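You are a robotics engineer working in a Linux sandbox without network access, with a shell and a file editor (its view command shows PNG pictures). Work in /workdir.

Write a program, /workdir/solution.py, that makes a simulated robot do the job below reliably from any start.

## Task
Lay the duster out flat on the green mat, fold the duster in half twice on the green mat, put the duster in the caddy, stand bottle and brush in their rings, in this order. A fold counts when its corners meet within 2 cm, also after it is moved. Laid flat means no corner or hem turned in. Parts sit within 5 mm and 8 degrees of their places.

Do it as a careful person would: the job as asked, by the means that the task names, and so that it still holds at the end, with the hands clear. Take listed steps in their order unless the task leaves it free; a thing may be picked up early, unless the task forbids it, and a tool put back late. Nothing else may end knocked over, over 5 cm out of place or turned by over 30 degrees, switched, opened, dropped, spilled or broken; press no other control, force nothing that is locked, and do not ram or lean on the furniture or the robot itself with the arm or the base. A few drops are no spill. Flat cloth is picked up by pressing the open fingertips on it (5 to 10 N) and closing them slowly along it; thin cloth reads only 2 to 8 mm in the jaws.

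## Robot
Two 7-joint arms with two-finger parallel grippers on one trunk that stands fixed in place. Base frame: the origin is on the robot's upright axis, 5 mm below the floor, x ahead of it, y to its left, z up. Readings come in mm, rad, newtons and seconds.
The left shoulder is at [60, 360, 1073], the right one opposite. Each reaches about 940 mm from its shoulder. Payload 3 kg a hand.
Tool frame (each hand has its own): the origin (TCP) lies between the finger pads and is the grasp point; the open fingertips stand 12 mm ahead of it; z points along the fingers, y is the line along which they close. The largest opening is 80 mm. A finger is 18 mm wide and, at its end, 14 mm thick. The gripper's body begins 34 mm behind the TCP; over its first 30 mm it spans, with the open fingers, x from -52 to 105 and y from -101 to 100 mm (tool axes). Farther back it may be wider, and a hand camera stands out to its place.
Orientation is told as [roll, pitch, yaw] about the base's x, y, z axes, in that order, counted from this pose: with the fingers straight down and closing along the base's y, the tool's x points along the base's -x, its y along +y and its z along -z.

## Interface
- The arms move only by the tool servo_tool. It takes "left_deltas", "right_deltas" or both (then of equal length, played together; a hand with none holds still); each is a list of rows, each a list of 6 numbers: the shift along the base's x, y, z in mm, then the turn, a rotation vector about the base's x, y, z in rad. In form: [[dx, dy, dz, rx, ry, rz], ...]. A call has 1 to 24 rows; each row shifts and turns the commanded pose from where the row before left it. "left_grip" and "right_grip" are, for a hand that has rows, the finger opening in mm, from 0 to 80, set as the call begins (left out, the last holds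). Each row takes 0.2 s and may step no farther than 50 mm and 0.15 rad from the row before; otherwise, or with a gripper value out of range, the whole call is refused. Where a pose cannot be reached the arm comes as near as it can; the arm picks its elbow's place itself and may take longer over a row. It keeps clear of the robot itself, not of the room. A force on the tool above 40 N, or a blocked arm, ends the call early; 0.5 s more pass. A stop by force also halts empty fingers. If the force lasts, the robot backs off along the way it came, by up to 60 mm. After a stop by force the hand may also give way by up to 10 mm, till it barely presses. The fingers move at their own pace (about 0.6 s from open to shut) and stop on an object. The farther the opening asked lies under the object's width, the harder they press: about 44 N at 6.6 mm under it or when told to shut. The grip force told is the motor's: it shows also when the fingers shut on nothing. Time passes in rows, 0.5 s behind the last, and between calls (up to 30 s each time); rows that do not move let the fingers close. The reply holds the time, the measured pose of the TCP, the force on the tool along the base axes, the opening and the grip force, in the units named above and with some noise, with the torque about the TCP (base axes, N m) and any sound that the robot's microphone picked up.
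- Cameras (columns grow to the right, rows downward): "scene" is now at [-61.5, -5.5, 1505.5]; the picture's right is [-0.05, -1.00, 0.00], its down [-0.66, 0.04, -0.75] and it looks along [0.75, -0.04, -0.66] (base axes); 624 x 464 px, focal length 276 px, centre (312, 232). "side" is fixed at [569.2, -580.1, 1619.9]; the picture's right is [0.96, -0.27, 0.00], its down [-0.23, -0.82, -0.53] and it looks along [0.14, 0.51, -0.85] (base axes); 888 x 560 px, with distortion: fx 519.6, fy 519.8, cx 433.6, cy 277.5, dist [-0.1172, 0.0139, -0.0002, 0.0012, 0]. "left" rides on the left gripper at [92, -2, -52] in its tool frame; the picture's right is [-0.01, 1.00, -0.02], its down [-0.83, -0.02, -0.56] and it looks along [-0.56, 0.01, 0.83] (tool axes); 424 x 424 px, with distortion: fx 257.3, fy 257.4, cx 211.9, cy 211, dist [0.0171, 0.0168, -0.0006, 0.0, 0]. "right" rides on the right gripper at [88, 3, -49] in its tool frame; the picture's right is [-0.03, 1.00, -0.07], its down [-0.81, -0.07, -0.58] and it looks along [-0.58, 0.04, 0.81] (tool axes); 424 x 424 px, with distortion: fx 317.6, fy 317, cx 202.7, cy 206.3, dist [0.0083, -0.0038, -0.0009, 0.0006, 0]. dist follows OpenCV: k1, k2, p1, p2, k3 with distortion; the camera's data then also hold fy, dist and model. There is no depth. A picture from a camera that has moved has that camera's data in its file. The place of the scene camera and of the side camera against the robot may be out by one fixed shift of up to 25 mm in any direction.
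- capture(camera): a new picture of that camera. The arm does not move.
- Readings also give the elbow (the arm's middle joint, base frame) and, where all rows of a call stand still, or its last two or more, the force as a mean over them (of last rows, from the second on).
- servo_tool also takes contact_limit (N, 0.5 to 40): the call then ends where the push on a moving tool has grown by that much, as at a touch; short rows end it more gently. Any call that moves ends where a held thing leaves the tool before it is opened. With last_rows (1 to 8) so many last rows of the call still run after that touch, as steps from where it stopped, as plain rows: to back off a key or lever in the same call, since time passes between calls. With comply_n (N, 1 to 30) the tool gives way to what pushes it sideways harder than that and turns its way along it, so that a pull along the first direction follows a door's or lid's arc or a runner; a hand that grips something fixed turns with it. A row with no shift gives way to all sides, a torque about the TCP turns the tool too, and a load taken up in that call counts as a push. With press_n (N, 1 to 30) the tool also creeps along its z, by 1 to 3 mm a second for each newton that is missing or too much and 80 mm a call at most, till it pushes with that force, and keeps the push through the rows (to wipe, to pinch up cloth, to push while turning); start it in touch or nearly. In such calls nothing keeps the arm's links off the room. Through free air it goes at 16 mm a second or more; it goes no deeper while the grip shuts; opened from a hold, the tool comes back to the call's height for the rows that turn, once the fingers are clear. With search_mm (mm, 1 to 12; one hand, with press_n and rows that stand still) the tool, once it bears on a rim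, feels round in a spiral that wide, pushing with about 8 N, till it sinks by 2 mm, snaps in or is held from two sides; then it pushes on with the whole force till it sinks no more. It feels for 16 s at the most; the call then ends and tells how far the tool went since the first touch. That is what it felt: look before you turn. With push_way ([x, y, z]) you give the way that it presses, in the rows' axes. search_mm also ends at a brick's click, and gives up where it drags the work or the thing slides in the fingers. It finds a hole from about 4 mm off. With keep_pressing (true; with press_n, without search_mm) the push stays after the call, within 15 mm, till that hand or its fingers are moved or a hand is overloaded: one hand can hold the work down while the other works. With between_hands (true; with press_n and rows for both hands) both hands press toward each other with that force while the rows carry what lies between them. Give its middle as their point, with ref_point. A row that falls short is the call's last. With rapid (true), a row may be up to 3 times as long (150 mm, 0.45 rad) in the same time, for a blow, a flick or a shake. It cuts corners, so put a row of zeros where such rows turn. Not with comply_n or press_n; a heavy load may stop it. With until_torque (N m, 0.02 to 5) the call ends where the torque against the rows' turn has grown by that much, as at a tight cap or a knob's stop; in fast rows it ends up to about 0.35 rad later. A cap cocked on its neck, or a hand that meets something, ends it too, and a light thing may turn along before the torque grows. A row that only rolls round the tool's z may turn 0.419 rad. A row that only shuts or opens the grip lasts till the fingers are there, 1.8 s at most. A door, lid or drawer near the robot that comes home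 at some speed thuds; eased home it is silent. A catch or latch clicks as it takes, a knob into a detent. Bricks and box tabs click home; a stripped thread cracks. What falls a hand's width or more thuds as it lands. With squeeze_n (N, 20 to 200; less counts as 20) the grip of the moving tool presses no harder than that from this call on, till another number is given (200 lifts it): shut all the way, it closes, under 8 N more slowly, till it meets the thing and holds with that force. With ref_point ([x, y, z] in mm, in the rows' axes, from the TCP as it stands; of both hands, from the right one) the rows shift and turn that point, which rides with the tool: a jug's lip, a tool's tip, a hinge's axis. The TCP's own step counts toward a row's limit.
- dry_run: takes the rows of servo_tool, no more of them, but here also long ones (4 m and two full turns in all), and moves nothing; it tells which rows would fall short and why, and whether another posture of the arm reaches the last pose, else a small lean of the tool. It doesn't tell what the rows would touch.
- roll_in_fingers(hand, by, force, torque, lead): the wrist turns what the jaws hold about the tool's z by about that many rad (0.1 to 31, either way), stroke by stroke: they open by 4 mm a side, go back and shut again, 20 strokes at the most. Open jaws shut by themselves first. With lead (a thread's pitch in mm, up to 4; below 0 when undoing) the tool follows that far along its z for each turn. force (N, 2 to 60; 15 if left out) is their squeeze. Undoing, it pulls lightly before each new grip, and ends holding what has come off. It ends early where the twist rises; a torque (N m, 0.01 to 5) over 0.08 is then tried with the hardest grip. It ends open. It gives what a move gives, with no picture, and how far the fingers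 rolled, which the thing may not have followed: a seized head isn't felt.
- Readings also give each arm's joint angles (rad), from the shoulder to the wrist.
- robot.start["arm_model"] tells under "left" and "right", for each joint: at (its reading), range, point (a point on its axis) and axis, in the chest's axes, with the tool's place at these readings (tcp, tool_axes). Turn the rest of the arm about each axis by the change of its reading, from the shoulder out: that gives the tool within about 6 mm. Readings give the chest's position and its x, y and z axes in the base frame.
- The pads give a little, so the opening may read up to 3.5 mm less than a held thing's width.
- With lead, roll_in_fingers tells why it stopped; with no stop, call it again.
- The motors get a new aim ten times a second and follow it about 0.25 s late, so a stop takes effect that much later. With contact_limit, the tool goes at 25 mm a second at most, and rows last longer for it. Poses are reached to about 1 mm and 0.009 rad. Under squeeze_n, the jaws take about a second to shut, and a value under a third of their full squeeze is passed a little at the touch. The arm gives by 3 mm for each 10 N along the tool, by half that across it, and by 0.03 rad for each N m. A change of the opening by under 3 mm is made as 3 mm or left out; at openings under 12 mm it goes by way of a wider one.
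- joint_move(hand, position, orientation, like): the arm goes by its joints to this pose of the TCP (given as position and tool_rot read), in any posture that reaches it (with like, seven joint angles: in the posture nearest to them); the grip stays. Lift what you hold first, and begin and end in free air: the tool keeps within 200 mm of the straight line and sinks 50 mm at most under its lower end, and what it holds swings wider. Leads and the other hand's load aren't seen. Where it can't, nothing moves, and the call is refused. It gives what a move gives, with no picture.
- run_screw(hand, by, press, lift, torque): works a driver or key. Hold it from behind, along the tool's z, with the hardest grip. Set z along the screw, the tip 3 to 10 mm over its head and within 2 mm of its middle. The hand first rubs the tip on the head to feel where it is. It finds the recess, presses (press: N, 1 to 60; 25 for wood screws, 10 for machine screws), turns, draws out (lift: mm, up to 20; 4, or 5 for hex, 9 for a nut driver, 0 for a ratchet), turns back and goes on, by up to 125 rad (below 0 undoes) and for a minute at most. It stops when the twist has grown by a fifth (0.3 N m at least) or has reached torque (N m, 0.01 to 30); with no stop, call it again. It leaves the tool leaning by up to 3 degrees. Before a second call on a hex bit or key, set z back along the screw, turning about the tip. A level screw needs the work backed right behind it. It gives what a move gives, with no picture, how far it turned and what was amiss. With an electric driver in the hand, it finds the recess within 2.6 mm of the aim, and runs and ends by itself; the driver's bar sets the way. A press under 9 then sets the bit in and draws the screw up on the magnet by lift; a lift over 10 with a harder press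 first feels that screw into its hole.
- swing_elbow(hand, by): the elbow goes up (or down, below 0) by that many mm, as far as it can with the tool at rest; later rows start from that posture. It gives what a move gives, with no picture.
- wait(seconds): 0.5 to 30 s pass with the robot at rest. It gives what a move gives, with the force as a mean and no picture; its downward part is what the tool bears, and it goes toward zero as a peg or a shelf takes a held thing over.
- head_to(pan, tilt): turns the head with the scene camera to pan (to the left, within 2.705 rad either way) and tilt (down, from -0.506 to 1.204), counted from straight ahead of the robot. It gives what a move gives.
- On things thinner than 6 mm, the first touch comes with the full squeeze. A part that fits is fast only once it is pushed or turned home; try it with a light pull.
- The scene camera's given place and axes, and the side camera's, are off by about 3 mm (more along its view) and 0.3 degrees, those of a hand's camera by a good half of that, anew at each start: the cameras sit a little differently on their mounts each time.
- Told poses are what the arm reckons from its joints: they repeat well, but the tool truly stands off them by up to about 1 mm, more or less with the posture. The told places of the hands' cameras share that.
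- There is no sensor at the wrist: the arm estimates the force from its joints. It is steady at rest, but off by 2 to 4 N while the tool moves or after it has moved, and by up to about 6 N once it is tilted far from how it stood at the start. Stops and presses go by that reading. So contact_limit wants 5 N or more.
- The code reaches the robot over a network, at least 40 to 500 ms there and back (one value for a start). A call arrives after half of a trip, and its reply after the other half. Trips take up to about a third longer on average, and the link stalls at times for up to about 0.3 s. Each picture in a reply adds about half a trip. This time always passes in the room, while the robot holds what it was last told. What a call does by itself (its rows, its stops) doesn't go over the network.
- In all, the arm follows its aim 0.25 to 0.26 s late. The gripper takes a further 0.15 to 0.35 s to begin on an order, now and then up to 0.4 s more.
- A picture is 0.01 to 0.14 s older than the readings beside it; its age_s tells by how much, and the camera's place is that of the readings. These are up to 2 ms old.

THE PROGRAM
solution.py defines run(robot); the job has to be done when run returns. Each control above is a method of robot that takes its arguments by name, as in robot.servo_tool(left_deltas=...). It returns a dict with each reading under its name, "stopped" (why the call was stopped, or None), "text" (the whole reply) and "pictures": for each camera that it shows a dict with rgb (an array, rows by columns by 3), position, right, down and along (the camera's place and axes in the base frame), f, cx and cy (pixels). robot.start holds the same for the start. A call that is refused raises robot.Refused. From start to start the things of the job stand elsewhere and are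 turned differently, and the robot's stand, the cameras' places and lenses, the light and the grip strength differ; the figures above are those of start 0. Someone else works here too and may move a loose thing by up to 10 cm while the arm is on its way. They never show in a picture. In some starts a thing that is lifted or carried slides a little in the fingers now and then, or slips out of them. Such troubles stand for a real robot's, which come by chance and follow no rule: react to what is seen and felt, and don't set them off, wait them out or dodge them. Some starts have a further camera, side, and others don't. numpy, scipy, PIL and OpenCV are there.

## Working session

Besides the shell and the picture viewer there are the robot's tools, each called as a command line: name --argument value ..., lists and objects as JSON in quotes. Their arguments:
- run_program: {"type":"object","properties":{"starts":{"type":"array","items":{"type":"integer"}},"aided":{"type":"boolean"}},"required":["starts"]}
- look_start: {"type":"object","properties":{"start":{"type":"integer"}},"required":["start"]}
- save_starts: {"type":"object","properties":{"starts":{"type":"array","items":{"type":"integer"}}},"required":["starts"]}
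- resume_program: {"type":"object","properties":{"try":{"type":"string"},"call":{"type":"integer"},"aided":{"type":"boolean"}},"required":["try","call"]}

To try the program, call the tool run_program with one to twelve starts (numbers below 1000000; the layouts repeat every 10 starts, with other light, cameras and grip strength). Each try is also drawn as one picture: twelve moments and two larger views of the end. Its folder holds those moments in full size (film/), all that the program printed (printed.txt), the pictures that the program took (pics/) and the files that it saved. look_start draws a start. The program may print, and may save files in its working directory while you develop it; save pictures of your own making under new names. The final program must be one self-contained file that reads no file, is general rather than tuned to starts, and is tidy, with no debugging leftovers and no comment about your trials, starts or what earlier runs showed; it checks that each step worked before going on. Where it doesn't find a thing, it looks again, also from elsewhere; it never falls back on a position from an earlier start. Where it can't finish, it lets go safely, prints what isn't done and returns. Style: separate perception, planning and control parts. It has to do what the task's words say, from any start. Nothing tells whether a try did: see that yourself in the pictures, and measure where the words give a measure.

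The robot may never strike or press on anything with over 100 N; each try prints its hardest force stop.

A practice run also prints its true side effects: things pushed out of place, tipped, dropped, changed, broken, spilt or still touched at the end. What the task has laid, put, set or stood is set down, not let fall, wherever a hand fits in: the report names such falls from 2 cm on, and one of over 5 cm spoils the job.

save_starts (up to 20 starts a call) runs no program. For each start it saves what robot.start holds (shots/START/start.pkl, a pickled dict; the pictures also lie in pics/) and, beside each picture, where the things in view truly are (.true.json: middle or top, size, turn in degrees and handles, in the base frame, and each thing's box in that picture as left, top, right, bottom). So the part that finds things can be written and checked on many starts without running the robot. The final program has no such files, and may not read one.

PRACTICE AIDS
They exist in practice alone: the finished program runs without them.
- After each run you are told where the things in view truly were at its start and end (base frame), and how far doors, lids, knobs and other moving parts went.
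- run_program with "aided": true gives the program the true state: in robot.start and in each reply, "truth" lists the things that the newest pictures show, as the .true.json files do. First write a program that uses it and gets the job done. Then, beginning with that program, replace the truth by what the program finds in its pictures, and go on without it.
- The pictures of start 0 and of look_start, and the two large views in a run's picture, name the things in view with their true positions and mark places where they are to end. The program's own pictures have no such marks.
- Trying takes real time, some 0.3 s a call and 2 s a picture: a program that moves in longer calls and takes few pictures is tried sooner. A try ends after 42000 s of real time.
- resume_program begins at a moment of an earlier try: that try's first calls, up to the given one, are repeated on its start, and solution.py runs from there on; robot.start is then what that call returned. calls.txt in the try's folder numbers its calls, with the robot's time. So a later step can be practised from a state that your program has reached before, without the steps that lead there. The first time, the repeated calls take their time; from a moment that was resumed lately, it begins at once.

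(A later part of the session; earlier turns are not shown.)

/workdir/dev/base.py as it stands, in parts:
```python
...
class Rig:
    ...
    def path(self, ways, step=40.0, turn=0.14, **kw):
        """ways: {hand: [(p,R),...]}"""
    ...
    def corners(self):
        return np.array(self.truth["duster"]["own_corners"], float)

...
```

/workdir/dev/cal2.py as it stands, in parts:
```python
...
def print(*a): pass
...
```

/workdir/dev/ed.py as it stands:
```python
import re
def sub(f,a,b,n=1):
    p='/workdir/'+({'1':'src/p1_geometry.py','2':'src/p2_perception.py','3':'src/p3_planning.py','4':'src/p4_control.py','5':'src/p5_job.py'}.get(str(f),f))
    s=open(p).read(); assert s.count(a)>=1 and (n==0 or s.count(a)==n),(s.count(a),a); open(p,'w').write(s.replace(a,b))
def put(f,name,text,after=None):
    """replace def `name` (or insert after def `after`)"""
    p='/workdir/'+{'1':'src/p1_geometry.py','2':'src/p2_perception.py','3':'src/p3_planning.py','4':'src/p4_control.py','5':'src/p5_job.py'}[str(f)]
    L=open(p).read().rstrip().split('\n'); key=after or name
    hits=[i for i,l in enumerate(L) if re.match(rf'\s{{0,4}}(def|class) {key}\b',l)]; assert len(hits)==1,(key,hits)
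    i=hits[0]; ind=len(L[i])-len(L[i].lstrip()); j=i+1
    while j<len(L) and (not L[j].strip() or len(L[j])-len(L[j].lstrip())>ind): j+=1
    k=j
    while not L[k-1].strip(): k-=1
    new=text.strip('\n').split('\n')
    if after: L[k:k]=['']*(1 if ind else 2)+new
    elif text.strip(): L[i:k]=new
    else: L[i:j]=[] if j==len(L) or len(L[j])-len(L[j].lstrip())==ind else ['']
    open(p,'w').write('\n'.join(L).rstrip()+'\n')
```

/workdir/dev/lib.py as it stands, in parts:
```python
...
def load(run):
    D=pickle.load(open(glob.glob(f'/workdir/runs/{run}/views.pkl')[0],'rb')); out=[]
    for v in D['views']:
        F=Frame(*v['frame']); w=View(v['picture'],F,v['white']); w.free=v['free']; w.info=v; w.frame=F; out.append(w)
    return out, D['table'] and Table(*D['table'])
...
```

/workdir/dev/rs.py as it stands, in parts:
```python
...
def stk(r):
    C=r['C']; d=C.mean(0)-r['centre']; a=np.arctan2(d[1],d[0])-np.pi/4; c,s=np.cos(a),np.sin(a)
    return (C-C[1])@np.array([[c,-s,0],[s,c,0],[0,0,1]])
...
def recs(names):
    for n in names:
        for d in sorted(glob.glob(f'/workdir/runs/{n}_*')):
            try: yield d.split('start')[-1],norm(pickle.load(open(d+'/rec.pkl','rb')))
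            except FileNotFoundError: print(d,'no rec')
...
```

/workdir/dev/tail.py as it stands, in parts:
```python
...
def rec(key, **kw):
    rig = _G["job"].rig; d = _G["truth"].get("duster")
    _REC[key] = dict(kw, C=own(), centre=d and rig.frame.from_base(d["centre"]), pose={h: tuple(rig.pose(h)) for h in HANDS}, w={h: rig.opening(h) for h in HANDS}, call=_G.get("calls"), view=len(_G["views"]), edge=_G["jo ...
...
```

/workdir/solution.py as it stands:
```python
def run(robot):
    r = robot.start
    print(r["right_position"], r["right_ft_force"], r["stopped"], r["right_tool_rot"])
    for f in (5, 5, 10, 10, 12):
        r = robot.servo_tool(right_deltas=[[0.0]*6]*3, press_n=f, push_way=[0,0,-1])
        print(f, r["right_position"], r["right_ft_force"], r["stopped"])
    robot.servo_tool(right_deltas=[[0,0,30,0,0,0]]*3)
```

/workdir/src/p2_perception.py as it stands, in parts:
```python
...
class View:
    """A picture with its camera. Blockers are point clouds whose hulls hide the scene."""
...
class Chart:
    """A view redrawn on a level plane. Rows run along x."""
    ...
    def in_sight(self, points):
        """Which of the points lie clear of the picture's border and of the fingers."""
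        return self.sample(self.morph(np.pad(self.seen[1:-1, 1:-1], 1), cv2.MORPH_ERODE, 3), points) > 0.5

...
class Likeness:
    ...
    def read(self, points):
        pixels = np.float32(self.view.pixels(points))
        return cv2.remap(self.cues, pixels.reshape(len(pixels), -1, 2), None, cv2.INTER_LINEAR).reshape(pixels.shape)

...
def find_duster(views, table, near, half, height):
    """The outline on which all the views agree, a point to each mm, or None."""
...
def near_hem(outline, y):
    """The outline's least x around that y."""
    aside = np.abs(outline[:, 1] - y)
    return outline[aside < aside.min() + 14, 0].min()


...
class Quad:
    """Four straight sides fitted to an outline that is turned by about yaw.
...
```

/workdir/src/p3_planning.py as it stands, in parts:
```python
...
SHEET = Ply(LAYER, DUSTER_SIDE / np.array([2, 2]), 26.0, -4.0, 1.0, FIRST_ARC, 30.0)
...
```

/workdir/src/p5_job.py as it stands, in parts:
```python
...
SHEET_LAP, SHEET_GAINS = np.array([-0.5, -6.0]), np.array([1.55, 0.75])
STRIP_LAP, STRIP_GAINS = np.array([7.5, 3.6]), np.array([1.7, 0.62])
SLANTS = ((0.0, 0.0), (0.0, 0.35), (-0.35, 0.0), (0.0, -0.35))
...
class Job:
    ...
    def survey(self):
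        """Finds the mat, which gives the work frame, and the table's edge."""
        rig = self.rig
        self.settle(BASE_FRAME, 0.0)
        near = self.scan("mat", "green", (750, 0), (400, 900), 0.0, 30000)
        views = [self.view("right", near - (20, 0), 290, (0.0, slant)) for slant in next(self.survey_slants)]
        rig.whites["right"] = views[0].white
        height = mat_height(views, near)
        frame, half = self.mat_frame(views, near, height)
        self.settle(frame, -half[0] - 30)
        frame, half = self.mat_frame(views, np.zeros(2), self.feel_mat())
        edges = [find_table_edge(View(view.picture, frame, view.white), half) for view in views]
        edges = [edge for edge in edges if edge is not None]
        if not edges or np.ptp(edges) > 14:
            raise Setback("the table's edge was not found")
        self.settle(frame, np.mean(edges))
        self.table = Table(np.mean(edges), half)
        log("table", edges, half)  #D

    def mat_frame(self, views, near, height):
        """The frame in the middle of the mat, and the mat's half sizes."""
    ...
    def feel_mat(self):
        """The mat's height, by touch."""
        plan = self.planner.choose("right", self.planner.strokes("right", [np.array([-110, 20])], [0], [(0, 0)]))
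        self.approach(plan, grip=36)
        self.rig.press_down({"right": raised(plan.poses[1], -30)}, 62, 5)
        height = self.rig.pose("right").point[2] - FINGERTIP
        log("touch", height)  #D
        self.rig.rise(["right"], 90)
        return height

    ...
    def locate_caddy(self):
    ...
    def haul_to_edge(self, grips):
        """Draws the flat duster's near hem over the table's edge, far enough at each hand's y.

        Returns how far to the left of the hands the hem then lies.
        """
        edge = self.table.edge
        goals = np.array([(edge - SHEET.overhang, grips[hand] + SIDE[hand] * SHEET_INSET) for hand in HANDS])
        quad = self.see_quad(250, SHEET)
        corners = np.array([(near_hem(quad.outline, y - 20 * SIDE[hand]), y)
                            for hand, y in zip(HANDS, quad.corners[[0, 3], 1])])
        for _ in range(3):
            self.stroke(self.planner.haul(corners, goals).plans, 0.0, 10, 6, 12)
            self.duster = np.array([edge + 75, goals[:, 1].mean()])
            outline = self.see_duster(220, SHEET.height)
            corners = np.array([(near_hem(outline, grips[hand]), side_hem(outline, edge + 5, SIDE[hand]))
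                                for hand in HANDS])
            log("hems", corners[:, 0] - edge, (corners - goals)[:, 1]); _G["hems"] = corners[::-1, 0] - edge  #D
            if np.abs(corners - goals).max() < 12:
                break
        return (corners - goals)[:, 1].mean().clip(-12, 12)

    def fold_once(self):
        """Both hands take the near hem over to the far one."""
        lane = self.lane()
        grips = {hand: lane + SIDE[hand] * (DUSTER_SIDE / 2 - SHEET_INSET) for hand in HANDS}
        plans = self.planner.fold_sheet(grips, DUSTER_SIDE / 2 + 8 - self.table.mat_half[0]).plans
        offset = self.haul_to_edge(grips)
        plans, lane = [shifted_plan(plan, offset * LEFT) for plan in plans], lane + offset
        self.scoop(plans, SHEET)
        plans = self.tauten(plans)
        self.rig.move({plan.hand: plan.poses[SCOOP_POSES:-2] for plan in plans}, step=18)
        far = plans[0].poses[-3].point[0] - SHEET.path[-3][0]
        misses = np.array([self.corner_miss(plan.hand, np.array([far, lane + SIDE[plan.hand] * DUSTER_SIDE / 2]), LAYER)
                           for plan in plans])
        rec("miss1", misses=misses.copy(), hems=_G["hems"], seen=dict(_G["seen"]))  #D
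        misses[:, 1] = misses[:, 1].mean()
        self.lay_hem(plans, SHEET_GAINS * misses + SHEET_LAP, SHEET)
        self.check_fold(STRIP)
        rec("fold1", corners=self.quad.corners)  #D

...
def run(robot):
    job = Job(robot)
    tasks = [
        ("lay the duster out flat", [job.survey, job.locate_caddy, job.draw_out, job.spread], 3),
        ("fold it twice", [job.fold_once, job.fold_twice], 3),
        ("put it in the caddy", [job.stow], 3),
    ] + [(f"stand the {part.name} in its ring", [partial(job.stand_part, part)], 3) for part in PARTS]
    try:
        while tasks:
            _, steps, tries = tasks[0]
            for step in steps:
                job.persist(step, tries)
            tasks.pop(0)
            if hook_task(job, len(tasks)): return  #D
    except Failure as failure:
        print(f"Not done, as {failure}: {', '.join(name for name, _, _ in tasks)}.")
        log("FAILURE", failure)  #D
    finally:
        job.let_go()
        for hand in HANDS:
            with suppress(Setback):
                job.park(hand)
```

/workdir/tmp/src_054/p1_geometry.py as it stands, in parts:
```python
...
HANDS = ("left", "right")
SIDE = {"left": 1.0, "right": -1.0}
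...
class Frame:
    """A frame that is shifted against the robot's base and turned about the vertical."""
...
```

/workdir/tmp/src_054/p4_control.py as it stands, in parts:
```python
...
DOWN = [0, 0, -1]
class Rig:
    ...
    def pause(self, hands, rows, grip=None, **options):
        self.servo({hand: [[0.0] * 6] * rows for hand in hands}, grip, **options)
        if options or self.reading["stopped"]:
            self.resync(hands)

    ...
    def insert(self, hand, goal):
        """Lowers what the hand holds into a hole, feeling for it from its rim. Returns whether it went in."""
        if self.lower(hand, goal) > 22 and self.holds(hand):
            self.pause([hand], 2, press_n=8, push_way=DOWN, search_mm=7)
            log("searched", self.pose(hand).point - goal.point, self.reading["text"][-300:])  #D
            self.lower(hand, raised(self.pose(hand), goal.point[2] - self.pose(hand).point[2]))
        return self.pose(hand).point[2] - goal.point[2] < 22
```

```bash
cd /workdir && cat > tmp/e.py <<'EOF'
exec(open('dev/ed.py').read())
sub(5,'''        """The mat's height, by touch."""''','''        """The mat's height, by a touch that is firm and long enough to tell from the noise of the force."""''')
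sub(5,'''-30)}, 62, 5)
''','''-30)}, 62, 10)
        self.rig.pause(["right"], 16, press_n=10, push_way=DOWN)
''')
sub(5,'''"""Finds the mat, which gives the work frame, and the table's edge."""''','''"""Finds the mat, which gives the work frame, the table's edge and the caddy."""''')
sub(5,'''        log("table", edges, half)  #D
''','''        log("table", edges, half)  #D
        self.locate_caddy()
''')
sub(5,"[job.survey, job.locate_caddy, job.draw_out, job.spread]","[job.survey, job.draw_out, job.spread]")
EOF
python tmp/e.py; grep -h "pressed" runs/05[2-7]*/log.txt | sed 's/.*pressed //' | python -c "
import sys,collections,numpy as np
D=collections.defaultdict(list)
for l in sys.stdin:
    a,b=l.split(' ',1); D[a]+=eval(b)
for k,v in D.items(): print(k,len(v),np.percentile(v,[0,1,5,25,50,75,95,99,100]).round(1))
"; grep -h "SETBACK\|FAILURE\|STOP" runs/05[0-7]*/log.txt | cut -c14-90 | sort | uniq -c | sort -rn | head -20; grep -n "hems\|corner\|quad" runs/056_start171/log.txt | tail -14
```

```text
62 41 [19.9 20.7 22.9 26.5 28.7 31.1 38.1 38.5 38.5]
14 276 [-2.9 -2.3 -1.6 -0.6 -0.3 -0.1  1.9  4.3  4.6]
10 174 [-3.5 -3.2 -2.4 -1.6 -1.3 -1.  -0.5  0.   0.1]
30 116 [ 2.7  2.7  3.   3.5 10.9 11.7 12.9 14.5 14.6]
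      3 SETBACK the robot refused a move (it found no way there; nothing moved)
      3 SETBACK the caddy was not found
      2 SETBACK the jaws missed the hem
      1 FAILURE the robot refused a move (it found no way there; nothing moved)
      1 FAILURE the fold came out crooked
      1 FAILURE the caddy was not found
      1   STOP servo_tool stopped in row 5 (right hand): the force on the tool passed
      1   STOP servo_tool stopped in row 4 (right hand): the force on the tool passed
40:[ 240/212.2] quad [-45.8 -57.4] -0.07 [322. 229. 292. 329.] [ 6.  6. 23. 26.] 20 0.8
44:[ 262/226.4] quad [-37.1 -70.8] -0.08 [312. 288. 311. 318.] [ 6.  2.  3. 14.] 10 0.93
48:[ 284/252.1] quad [-30.8 -54.2] 0.02 [317. 319. 307. 306.] [ 0.  1.  0. 13.] 9 0.96
52:[ 312/284.8] quad [ -8.8 -37.5] 0.0 [318. 321. 311. 312.] [1. 1. 2. 9.] 8 0.98
54:[ 316/288.0] quad [ -9.2 -37.5] 0.0 [320. 321. 308. 312.] [ 2.  1.  1. 28.] 27 0.97
57:[ 341/312.4] hems [-21. -21.] [7.5 3.5]
60:[ 387/337.3] corner right [ -11.5 -187.5] [ -37.1 -202.5]
61:[ 389/337.3] corner left [-11.5 131.5] [-13.6 105.5]
65:[ 420/354.3] quad [-98.3 -40.5] -0.09 [159. 320. 156. 294.] [ 5.  3. 12.  0.] 15 0.47
69:[ 431/370.2] quad [-98.2 -43.2] -0.08 [159. 323. 154. 305.] [ 6.  3. 13.  0.] 12 0.48
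72:[ 460/391.9] quad [-77.9 -35.7] 1.55 [154. 313. 159. 312.] [7. 4. 4. 2.] 5 0.48
79:[ 524/429.5] quad [-81.5 -26.3] -0.03 [158. 156. 154. 155.] [6. 5. 0. 5.] 4 0.24
81:[ 526/431.1] quad [-81.9 -25.8] -0.03 [159. 158. 153. 154.] [5. 6. 1. 5.] 4 0.24
84:[ 582/456.2] quad [-132.   -32.8] 2.38 [155. 156. 149. 156.] [7. 6. 4. 5.] 5 0.23
```

```bash
cd /workdir && sed -n 50,66p runs/056_start171/log.txt | cut -c1-250; sed -n '/^def find_tips/,$p' src/p2_perception.py; python - <<'EOF'
from PIL import Image
d='runs/056_start171/'
ims=[Image.open(d+n).resize((400,400)) for n in ('v13.png','v14.png','v15.png','c16.png','c17.png','v18.png')]
W=Image.new('RGB',(1200,800))
for i,m in enumerate(ims): W.paste(m,(400*(i%3),400*(i//3)))
W.save('tmp/a.png')
EOF
```

```text
[ 298/270.0] pressed 10 [-1.5, -2.0]
[ 312/284.8]   TRUE v13 [[-162, -190, 2], [150, -189, 2], [150, 122, 6], [-161, 120, 6]] open 0.97 top 8
[ 312/284.8] quad [ -8.8 -37.5] 0.0 [318. 321. 311. 312.] [1. 1. 2. 9.] 8 0.98
[ 316/288.0]   TRUE v14 [[-162, -190, 2], [150, -189, 2], [150, 122, 6], [-161, 120, 6]] open 0.97 top 8
[ 316/288.0] quad [ -9.2 -37.5] 0.0 [320. 321. 308. 312.] [ 2.  1.  1. 28.] 27 0.97
[ 326/301.4] pressed 10 [-1.3, -1.7]
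[ 341/312.4]   TRUE v15 [[-227, -175, -38], [55, -208, 2], [88, 103, 6], [-225, 132, 2]] open 0.96 top 8
[ 341/312.4] hems [-21. -21.] [7.5 3.5]
[ 358/330.1] scooped [(5.0, array([-199.1, -152.1,   38.2]), array([-10.,   0.,  -2.])), (2.9, array([-198.7,   96.5,   38.5]), array([10.,  0.,  0.]))]
[ 358/330.1]   TRUE peek [[-203, -173, 40], [55, -208, 2], [88, 103, 6], [-204, 126, 46]] open 0.92 top 52
[ 387/337.3] corner right [ -11.5 -187.5] [ -37.1 -202.5]
[ 389/337.3] corner left [-11.5 131.5] [-13.6 105.5]
[ 404/341.5] release [[-39.0, -21.0], [-3.0, -21.0]] [(4.7, array([-38.3, -21.5,   1.9])), (2.9, array([ -2.1, -20.3,   0.1]))]
[ 404/341.5]   TRUE peek [[-73, -201, 34], [-44, -204, 2], [-15, 105, 8], [-31, 113, 34]] open 0.47 top 46 01:44/30 23:32/18
[ 420/354.3]   TRUE v18 [[-25, -205, 14], [-43, -204, 2], [-15, 104, 6], [-11, 104, 16]] open 0.5 top 24 01:20/17 23:11/4
[ 420/354.3] quad [-98.3 -40.5] -0.09 [159. 320. 156. 294.] [ 5.  3. 12.  0.] 15 0.47
[ 426/361.5] part bottle [(1.0, array([ 62.1, 476.5]))]
def find_tips(outline, arm=22):
    """The pointed places of an outline."""
    before, after = (np.roll(outline, shift, axis=0) - outline for shift in (arm, -arm))
    angles = np.arccos(((before * after).sum(axis=1) / (length(before) * length(after))).clip(-1, 1))
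    sharpest = np.min([np.roll(angles, shift) for shift in range(-arm, arm + 1)], axis=0)
    tips = [Tip(outline[k], unit(before[k] + after[k]), angles[k])
            for k in np.flatnonzero((angles == sharpest) & (angles < 2.8))]
    return [tip for tip in tips
            if cv2.pointPolygonTest(np.float32(outline), tuple(tip.point + 6 * tip.inward), False) > 0]


def four_tips(outline):
    """The corners of the largest quadrilateral in the outline: near left, far left, far right, near right.

    A duster that lies askew is taken to be turned anticlockwise.
    """
    hull = cv2.convexHull(np.float32(outline[::2]))[:, 0].astype(float)
    spans = hull - hull[:, None]
    areas = np.einsum("ijx,ikx->ijk", spin(spans, np.pi / 2), spans)
    first, third = np.unravel_index(np.ptp(areas, axis=2).argmax(), areas.shape[:2])
    points = hull[[first, areas[first, third].argmax(), third, areas[first, third].argmin()]]
    return min((np.roll(points, k, axis=0) for k in range(4)), key=lambda corners: abs(square_yaw(corners) - 0.4))


def square_yaw(corners):
    sides = np.roll(corners, -1, axis=0) - corners
    return heading(sum(spin(side, k * np.pi / 2) for k, side in enumerate(sides)))


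class Quad:
    """Four straight sides fitted to an outline that is turned by about yaw.

    Before that turn, the corners run near left, far left, far right, near right, and a strip lies along y.
    """

    def __init__(self, outline, yaw=0.0):
        self.outline = outline
        box, half = bounding_box(spin(outline, -yaw))
        self.corners = np.roll(spin(rectangle(box, half), yaw), -1 if half[0] > 1.6 * half[1] else 0, axis=0)
        for _ in range(2):
            lines = [self.fit_side(start, end) for start, end in zip(self.corners, np.roll(self.corners, -1, axis=0))]
            self.corners = np.array([crossing(lines[k - 1], lines[k]) for k in range(4)])
        self.sides = length(np.roll(self.corners, -1, axis=0) - self.corners)
        self.centre, self.yaw = self.corners.mean(axis=0), square_yaw(self.corners)
        self.bluntness = cdist(self.corners, outline).min(axis=1)
        self.raggedness = np.abs([off_line(outline, line) for line in lines]).min(axis=0).max()

    def fit_side(self, start, end):
        line = start, unit(end - start)
        share = (self.outline - start) @ line[1] / max(length(end - start), 1.0)
        close = (np.abs(share - 0.5) < 0.4) & (np.abs(off_line(self.outline, line)) < 45)
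        return fit_line(self.outline[close]) if close.sum() > 20 else line


def lies_flat(quad, table, slack):
    """Whether the outline is the whole square, but for that share. A pale corner does not show beside the mat."""
    unseen = length((np.abs(quad.corners) - table.mat_half + 7).clip(0))
    diagonals = length(quad.corners[:2] - quad.corners[2:])
    return (min(quad.sides.min() / DUSTER_SIDE, area(quad.outline) / DUSTER_SIDE ** 2) > 1 - slack
            and np.ptp(diagonals) < 28 and (quad.bluntness < (unseen + 7).clip(14, 24)).all() and quad.raggedness < 17)


def overhanging_centre(quad, half):
    """The middle of a pack of those half sizes whose second corner droops over the table's edge."""
    shape = rectangle(Place(np.zeros(2), quad.yaw), half)
    x, y = (quad.corners - shape)[shape[:, 0] > -40].mean(axis=0)
    tip = near_hem(quad.outline, quad.corners[1, 1] - 10) - DROOP
    return np.array([0.4 * x + 0.6 * (tip - shape[1, 0]) if shape[1, 0] < -100 else x, y])
```

View /workdir/tmp/a.png

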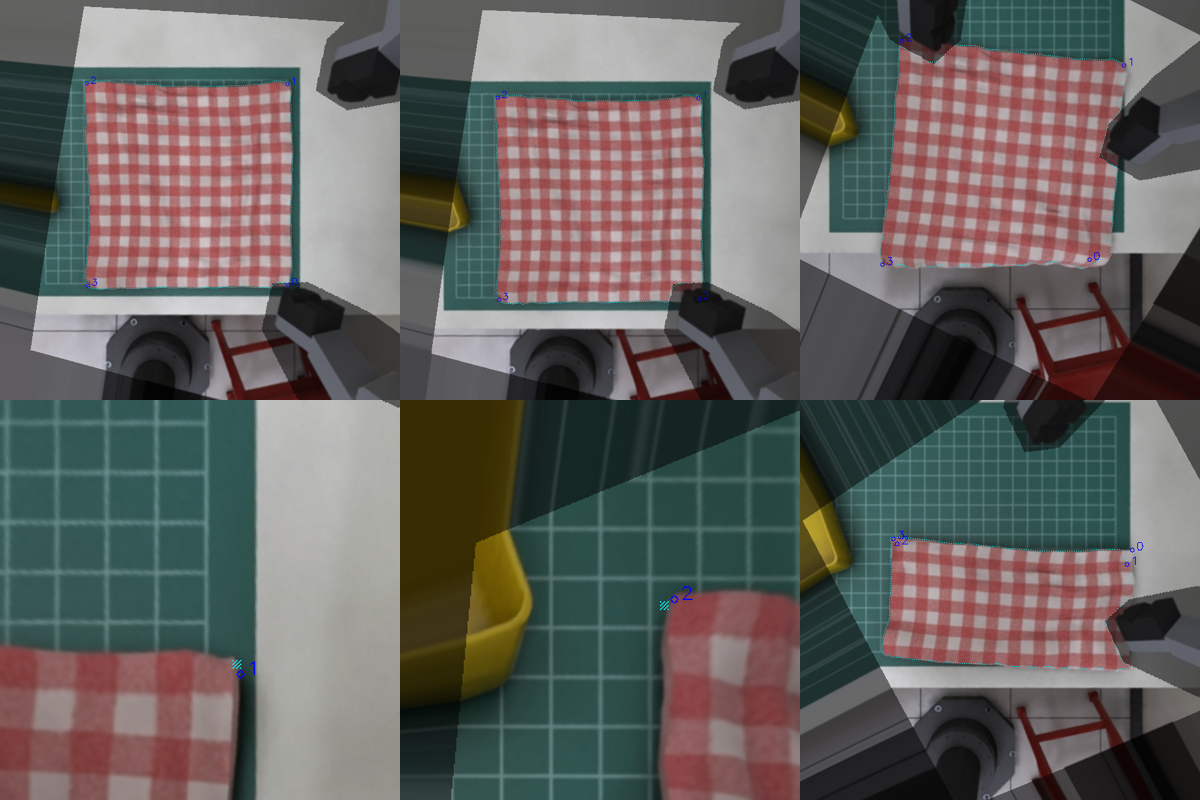

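```bash
cd /workdir && python dev/build.py final && cat > tmp/hid.py <<'EOF'
import sys; sys.path[:0]=['/workdir','/workdir/dev']
from solution import *
import pickle,glob
np.set_printoptions(precision=1,suppress=True,linewidth=200)
def mk(v):
    F=Frame(*v['frame']); V=View(v['picture'],F,v['white']); V.free=v['free']; return V,F
T=[];H=[]
for d in sorted(glob.glob('runs/04[6-9]*')+glob.glob('runs/05[0-7]*')):
    try: R=pickle.load(open(d+'/rec.pkl','rb')); W=pickle.load(open(d+'/views.pkl','rb'))
    except Exception: continue
    if 'flat' not in R or R['flat']['C'] is None or 'scoop1' not in R: continue
    table=Table(*W['table']); V,F=mk(W['views'][R['flat']['view']]); C=R['flat']['C'][:,:2]
    o=find_duster([V],table,C.mean(0),310.,LAYER); q=Quad(o)
    tr=[C[(C@dd).argmax()] for dd in ((-1,1),(-1,-1))]
    for k,(h,c) in enumerate(zip(HANDS,q.corners[[0,3]])):
        T.append([near_hem(o,c[1]-20*SIDE[h])-tr[k][0],c[0]-tr[k][0]])
        if abs(T[-1][0]+3)>6 or abs(T[-1][1]+3)>8: print(d,h,np.array(T[-1]))
    row=[]
    for key,hh in (('scoop1',LAYER),('edge2',2*LAYER),('edge4',4*LAYER)):
        if key not in R: row.append(0); continue
        V,F=mk(W['views'][R[key]['view']-1]); near=np.array([-110.,C[:,1].mean()])
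        o=find_duster([V],table,near,280.,hh); ch=Chart(V,near,280.,hh)
        hid=~ch.in_sight(o); row.append(int((hid&(o[:,0]<table.edge+35)).sum())); 
        if key!='scoop1': row.append(int(hid.sum()))
    if any(row): print(d,row)
T=np.array(T); print(len(T),T.mean(0),T.std(0),np.percentile(T[:,0]-T[:,1],[0,2,50,95,98,100]))
EOF
python tmp/hid.py
```

```text
1820 lines
runs/047_start110 left [-9.2 -9.4]
runs/047_start111 left [-9.3 -6.5]
runs/047_start114 right [1.4 6.1]
runs/047_start115 right [-3.7  6. ]
runs/047_start116 right [-0.5  6.3]
runs/047_start118 left [-10.2  -9.7]
runs/049_start120 left [-9.8 -9.7]
runs/049_start124 left [-11.5 -12.1]
runs/049_start125 right [-9.2 -5.4]
runs/049_start128 left [-11.4  -9.4]
runs/050_start131 left [-13.1 -12.3]
runs/050_start132 left [-12.1 -12.7]
runs/050_start135 [0, 0, 20, 0, 0]
runs/050_start136 left [-11.2 -12. ]
runs/050_start138 left [-10.9 -10. ]
runs/051_start141 left [-10.1  -9.7]
runs/051_start144 left [-10.5  -9.6]
runs/051_start144 right [-11.6  -9.4]
runs/051_start145 [0, 51, 105, 0]
runs/051_start148 left [-9.2 -9.2]
runs/051_start149 right [4.  9.6]
runs/052_start150 left [ -9.2 -12. ]
runs/052_start150 right [-9.7 -8.5]
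runs/052_start151 right [-0.2  9.6]
runs/052_start151 [0, 0, 11, 0, 0]
runs/052_start154 left [-9.5 -8.5]
runs/052_start156 left [-10.   -6.2]
runs/053_start160 left [-9.4 -8.7]
runs/053_start161 left [-9.7 -9.3]
runs/053_start162 right [ -9.1 -10.7]
runs/053_start164 left [-12.2 -10.4]
runs/053_start164 right [-12.1  -8.4]
runs/053_start165 right [-9.3 -4.1]
runs/056_start170 right [-0.2  6.8]
runs/056_start171 right [24.7 -1.7]
runs/056_start174 left [-9.  -6.5]
runs/056_start175 left [-9.5 -5.5]
runs/056_start176 left [-10.5  -5.1]
runs/056_start176 right [-9.5 -4.8]
runs/056_start177 right [1.9 5.6]
runs/056_start203 left [-9.7 -6.2]
runs/057_start181 left [-9.5 -9.3]
runs/057_start182 left [-12.2 -12.4]
runs/057_start182 [0, 0, 23, 0, 0]
runs/057_start185 left [-10.1 -11.3]
158 [-5.6 -3.7] [4.2 4.6] [-9.8 -7.  -1.6  0.8  1.5 26.4]
```

```bash
cd /workdir && grep -l "crooked\|missed the hem" runs/05*/log.txt; tail -32 runs/051_start145/log.txt | cut -c1-230; ls runs/051_start145
```

```text
runs/051_start145/log.txt
runs/053_start163/log.txt
[ 603/413.0] quad [-87.2 -33.4] 2.01 [308. 157. 319. 162.] [3. 5. 8. 9.] 9 0.49
[ 603/413.0] at edge [-95.  30.] 0.44 [[-95.0, -204.0], [-226.0, 74.0], [-84.0, 141.0], [56.0, -145.0]]
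[ 637/435.7]   TRUE v21 [[45, -231, 19], [42, -221, 2], [43, 72, 5], [58, 60, 14]] open 0.46 top 31 01:20/10 23:21/19
[ 637/435.7] quad [-21.9 -77.5] 1.54 [281. 161. 312. 163.] [ 2.  2. 12. 16.] 12 0.46
[ 637/435.7] at edge [-22.4 -45.4] -0.03 [[-110.0, -218.0], [-95.0, 62.0], [65.0, 78.0], [52.0, -233.0]]
[ 667/456.3]   TRUE v22 [[43, -203, 20], [41, -193, 2], [67, 114, 5], [82, 102, 14]] open 0.47 top 27 01:21/10 23:21/19
[ 672/462.6]   TRUE v23 [[43, -203, 20], [41, -193, 2], [67, 114, 5], [82, 102, 14]] open 0.47 top 27 01:21/10 23:21/19
[ 672/462.6] quad [ -5.1 -45. ] 1.48 [289. 166. 328. 153.] [ 2.  0. 19. 14.] 13 0.48
[ 672/462.6] at edge [ -7.2 -16.8] -0.09 [[-98.0, -185.0], [-70.0, 102.0], [96.0, 114.0], [52.0, -211.0]]
[ 699/480.1]   TRUE v24 [[45, -187, 20], [43, -177, 2], [73, 126, 5], [88, 113, 14]] open 0.47 top 29 01:21/10 23:21/19
[ 704/486.4]   TRUE v25 [[45, -187, 20], [43, -177, 2], [73, 126, 5], [88, 113, 14]] open 0.47 top 29 01:21/10 23:21/19
[ 704/486.4] quad [ -0.1 -31.1] 1.46 [283. 167. 332. 151.] [ 3.  0. 18. 13.] 14 0.48
[ 704/486.4] at edge [-2.9 -7.1] -0.11 [[-92.0, -164.0], [-65.0, 118.0], [102.0, 125.0], [54.0, -203.0]]
[ 716/503.0] scooped [(0.0, array([-199.1, -163.9,   37.1]), array([10.,  0.,  2.]))]
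[ 716/503.0]   TRUE peek [[45, -187, 20], [43, -177, 2], [73, 126, 5], [88, 113, 14]] open 0.47 top 29 01:21/10 23:21/19
[ 720/509.9] SETBACK the jaws missed the hem
[ 763/537.0]   TRUE v26 [[-82, -171, 19], [-85, -161, 2], [-73, 125, 5], [-60, 111, 14]] open 0.49 top 26 01:20/10 23:21/19
[ 763/537.0] quad [-155.9  -24.6] 1.55 [288. 164. 315. 152.] [ 5. 14. 15.  4.] 11 0.46
[ 763/537.0] at edge [6.3 7.4] -0.02 [[-237.0, -169.0], [-233.0, 119.0], [-69.0, 133.0], [-86.0, -181.0]]
[ 789/552.7]   TRUE v27 [[-87, -176, 19], [-90, -166, 2], [-83, 123, 5], [-70, 110, 14]] open 0.48 top 25 01:20/10 23:20/18
[ 789/552.7] quad [-160.8  -28. ] 1.56 [292. 159. 318. 149.] [15. 12. 11.  5.] 13 0.45
[ 789/552.7] at edge [-0.6  3.5] -0.01 [[-238.0, -174.0], [-237.0, 118.0], [-78.0, 131.0], [-90.0, -187.0]]
[ 806/564.8] scooped [(4.8, array([-198.7,   66.5,   37.6]), array([-10.,  -0.,  -2.]))]
[ 806/564.8]   TRUE peek [[-88, -177, 19], [-92, -167, 2], [-81, 126, 5], [-68, 112, 14]] open 0.46 top 48 01:20/11 23:21/19
[ 847/572.8] corner left [-12.3 172.3] None
[ 871/577.8] release [[0.0, 0.0]] [(4.8, array([ 0.8, -0.9,  0.5]))]
[ 871/577.8]   TRUE peek [[-247, 50, -65], [-210, 48, -75], [-132, 204, 2], [-151, 167, 5]] open 0.32 top 57 01:38/37 23:42/42
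[ 889/588.1]   TRUE v28 [[-248, 49, -66], [-213, 46, -77], [-131, 204, 2], [-151, 168, 5]] open 0.33 top 32 01:37/35 23:41/41
[ 892/591.1]   TRUE v29 [[-248, 49, -66], [-213, 46, -77], [-131, 204, 2], [-151, 168, 5]] open 0.33 top 32 01:37/35 23:41/41
[ 892/591.1] quad [-127.5  116.1] 0.58 [136. 161. 271. 144.] [11.  9. 35. 21.] 18 0.26
[ 892/591.1] FAILURE the fold came out crooked
[ 896/598.2] END calls 245
c17.png
c18.png
calls.txt
film
film.png
log.txt
pics
printed.txt
rec.pkl
solution.py
v01.png
v02.png
v03.png
v04.png
v05.png
v06.png
v07.png
v08.png
v09.png
v10.png
v11.png
v12.png
v13.png
v14.png
v15.png
v16.png
v19.png
v20.png
v21.png
v22.png
v23.png
v24.png
v25.png
v26.png
v27.png
v28.png
v29.png
views.pkl
```

```bash
cd /workdir && cat > tmp/lap.py <<'EOF'
import sys; sys.path.insert(0,'/workdir/dev')
from rs import *
import re
for run in ('052','053','056','057'):
    T=[]
    for s,r in recs([run]):
        if 'bay' not in r or s=='171': continue
        C=r['fold1']['C']; D=stk(r['bay']); E=stk(r['fold2'])
        T.append([*(C[0]-C[1])[:2],*(C[3]-C[2])[:2],*E[0,:2],*(E[3]-E[2])[:2],*E[2,:2],*D[0,:2],*(D[3]-D[2])[:2],*D[2,:2]])
    src=open(glob.glob(f'/workdir/runs/{run}_*')[0]+'/solution.py').read()
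    print(run,re.findall(r'SHEET_LAP.*= .*',src)[0]); print(np.mean(T,0)); print(np.std(T,0))
EOF
python tmp/lap.py
```

```text
052 SHEET_LAP = 7.5  # The upper layer is laid this far aside, as it will take the shorter way round the second fold.
[ 0.8 -8.  -0.3 -7.8  7.9  1.1  4.2 -1.1  9.9 -4.5  6.5 -3.   8.6 -1.6 -0.4 -9.4]
[5.2 4.  4.6 3.7 3.8 5.  4.6 5.7 6.4 5.6 4.  4.5 4.3 5.4 6.7 7.1]
053 SHEET_LAP, SHEET_GAINS = np.array([0.0, -6.0]), np.array([1.55, 0.75])
[ 0.6 -8.   3.  -7.3  8.2  0.6  5.4  2.1  7.1  1.4  7.8 -2.5  8.9  1.8 -0.6 -1.5]
[4.9 2.7 3.7 3.2 2.3 4.5 3.6 4.3 8.3 4.8 3.8 6.6 3.2 4.4 9.9 5.8]
056 SHEET_LAP, SHEET_GAINS = np.array([0.5, -5.5]), np.array([1.55, 0.75])
[  1.7  -5.    2.7  -6.6   5.9   1.4   5.6   0.4  -2.    3.8   1.2  -2.2  10.3   0.7 -15.9  -0.1]
[3.7 2.7 3.1 3.  2.9 3.9 3.  4.4 8.  4.9 5.  7.3 3.2 2.6 9.2 5.1]
057 SHEET_LAP, SHEET_GAINS = np.array([-0.5, -6.0]), np.array([1.55, 0.75])
[-1.  -5.8  0.9 -8.2  6.7 -0.3  5.3 -0.4  3.5  4.7  6.  -6.   8.6 -0.2 -4.3 -1.9]
[4.  3.2 1.9 3.  2.8 3.6 3.3 3.  3.9 3.5 3.6 3.2 3.3 3.6 4.5 4.3]
```

```bash
cd /workdir && cat > tmp/e.py <<'EOF'
exec(open('dev/ed.py').read())
sub(5,'''        corners = np.array([(near_hem(quad.outline, y - 20 * SIDE[hand]), y)
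                            for hand, y in zip(HANDS, quad.corners[[0, 3], 1])])
''','''        corners = np.array([(min(x + 1, near_hem(quad.outline, y - 20 * SIDE[hand])), y)
                            for hand, (x, y) in zip(HANDS, quad.corners[[0, 3]])])
''')
sub(5,"SHEET_LAP, SHEET_GAINS = np.array([-0.5, -6.0]), np","SHEET_LAPS, SHEET_GAINS = {\"left\": (-0.5, -6.5), \"right\": (3.0, -6.5)}, np")
sub(5,"STRIP_GAINS = np.array([7.5, 3.6]), np","STRIP_GAINS = (10.0, 4.5), np")
sub(5,"SHEET_GAINS * misses + SHEET_LAP, SHEET)","SHEET_GAINS * misses + [SHEET_LAPS[plan.hand] for plan in plans], SHEET)")
EOF
python tmp/e.py; python dev/build.py final; awk 'length>120' solution.py; cp solution.py tmp/final_059.py; rm -rf tmp/src_059; cp -r src tmp/src_059; sed -n 1,175p solution.py
```

```text
1820 lines
"""Spread a duster on the mat, fold it twice, stow it in the caddy and stand bottle and brush in their rings.

Lengths are in mm and angles in rad. Once the table has been surveyed, everything is reckoned in the work
frame: origin in the middle of the mat, x away from the table's near edge, y to the left, z up.
"""
from collections import namedtuple
from contextlib import suppress
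from functools import partial
from itertools import cycle, product

import cv2
import numpy as np
from scipy.ndimage import map_coordinates
from scipy.optimize import least_squares
from scipy.spatial.distance import cdist
from scipy.spatial.transform import Rotation

HANDS = ("left", "right")
SIDE = {"left": 1.0, "right": -1.0}
AHEAD, LEFT, UP = np.eye(3)
FINGERS_DOWN = np.diag([-1.0, 1.0, -1.0])
FINGERTIP = 12.0
WIDE_OPEN = 80.0

USUAL_TABLE_HEIGHT = 750.0
DUSTER_SIDE = 319.0
LAYER = 4.0
DROOP = 5.0
CADDY_HALF = np.array([144.5, 105.0])
CADDY_TAPER = 2.5
CADDY_RIM = 35.0
CADDY_FLOOR = 4.0
BAY_OFFSET = 40.0
RING_HEIGHT = 40.0
RING_OFFSET = np.array([103.0, 50.0])

Pose = namedtuple("Pose", "point axes")
Place = namedtuple("Place", "centre yaw")
Ring = namedtuple("Ring", "centre radius")
Caddy = namedtuple("Caddy", "centre yaw bay rings")
Table = namedtuple("Table", "edge mat_half")
Box = namedtuple("Box", "centre yaw half rounding top")
Tip = namedtuple("Tip", "point inward angle")
Plan = namedtuple("Plan", "hand poses postures score")
Pair = namedtuple("Pair", "plans score")
Rescue = namedtuple("Rescue", "plan height score")
Stance = namedtuple("Stance", "foot head axis")
# A round part: its profile as (height, radius), the spans of height that have its colour (the top first) or are
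# finely streaked, the height of its head, the other heights at which it can be gripped, and how the hand may roll.
Part = namedtuple("Part", "name colour profile coloured streaked head grips rolls")

BOTTLE = Part("bottle", "blue",
              ((0, 0), (0, 24.5), (98, 24.5), (108, 20), (116, 11), (119, 11), (120, 12.3), (142, 13.5), (142, 0)),
              ((120, 142), (27, 47)), (), 132.0, (82.0, 58.0, 34.0), (0.0,))
BRUSH = Part("brush", "wood",
             ((0, 0), (0, 20), (30, 21), (46, 21), (54, 11), (68, 11), (78, 16.5), (89, 16), (95, 9), (96, 0)),
             ((30, 95),), ((1, 29),), 82.0, (38.0, 14.0), (0.0, -0.3, 0.3))
PARTS = (BOTTLE, BRUSH)


class Failure(Exception):
    """The job cannot be finished."""


class Setback(Failure):
    """A step did not go as planned, and may be tried again."""


# ----------------------------------------------------------------------------------------------------------------
# Geometry
# ----------------------------------------------------------------------------------------------------------------

def length(vector):
    return np.linalg.norm(vector, axis=-1)


def distance(points, others):
    return cdist(points, others).min()


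def unit(vector):
    return vector / np.maximum(length(vector), 1e-9)[..., None]


def at(point, height=0.0):
    return np.array([point[0], point[1], height], float)


def heading(vector):
    return np.arctan2(vector[1], vector[0])


def towards(angle):
    return np.array([np.cos(angle), np.sin(angle)])


def wrap(angle, period=2 * np.pi):
    return (angle + period / 2) % period - period / 2


def spin(points, angle):
    """Turns points of the plane about its origin."""
    return np.asarray(points, float) @ np.array([towards(angle), towards(angle + np.pi / 2)])


def turn(axis, angle):
    return Rotation.from_rotvec(angle * unit(axis)).as_matrix()


def upright(yaw):
    """Fingers down and closing across the heading yaw, with the camera behind them."""
    return turn(UP, yaw) @ FINGERS_DOWN


def level_jaws(yaw, dip, skew, flip):
    """Jaws around a sheet that leaves them along the heading yaw, sloping down by dip.

    The fingers point skew to the left of that in the sheet's plane; flip (1 or -1) puts the camera left or right.
    """
    return turn(UP, yaw) @ turn(LEFT, dip) @ turn(UP, skew) @ np.c_[flip * LEFT, flip * UP, AHEAD]


def shifted(pose, shift):
    return Pose(pose.point + shift, pose.axes)


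def raised(pose, height):
    return shifted(pose, height * UP)


def box_points(xs, ys, zs):
    return np.array(np.meshgrid(xs, ys, zs), float).reshape(3, -1).T


def resampled(line, spacing):
    """Evenly spaced points along a line of straight pieces."""
    run = np.r_[0, np.cumsum(length(np.diff(line, axis=0)))]
    return np.stack([np.interp(np.arange(0, run[-1], spacing), run, part) for part in np.transpose(line)], axis=1)


def fit_line(points):
    """A point on the line through the points, and its direction."""
    dx, dy, x, y = cv2.fitLine(np.float32(points), cv2.DIST_HUBER, 0, 0.01, 0.01).ravel()
    return np.array([x, y], float), np.array([dx, dy], float)


def crossing(first, second):
    along = np.linalg.lstsq(np.c_[first[1], -second[1]], second[0] - first[0], rcond=None)[0][0]
    return first[0] + along * first[1]


def off_line(points, line):
    return (points - line[0]) @ spin(line[1], np.pi / 2)


def girth(part, height):
    """How wide the part is at that height."""
    return 2 * np.interp(height, *np.transpose(part.profile))


class Frame:
    """A frame that is shifted against the robot's base and turned about the vertical."""

    def __init__(self, origin, yaw):
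        self.origin, self.yaw, self.axes = np.asarray(origin, float), yaw, turn(UP, yaw)

    def from_base(self, point):
        return (np.asarray(point, float) - self.origin) @ self.axes

    def to_base(self, point):
        return self.origin + self.axes @ point


# ----------------------------------------------------------------------------------------------------------------
# Perception
```

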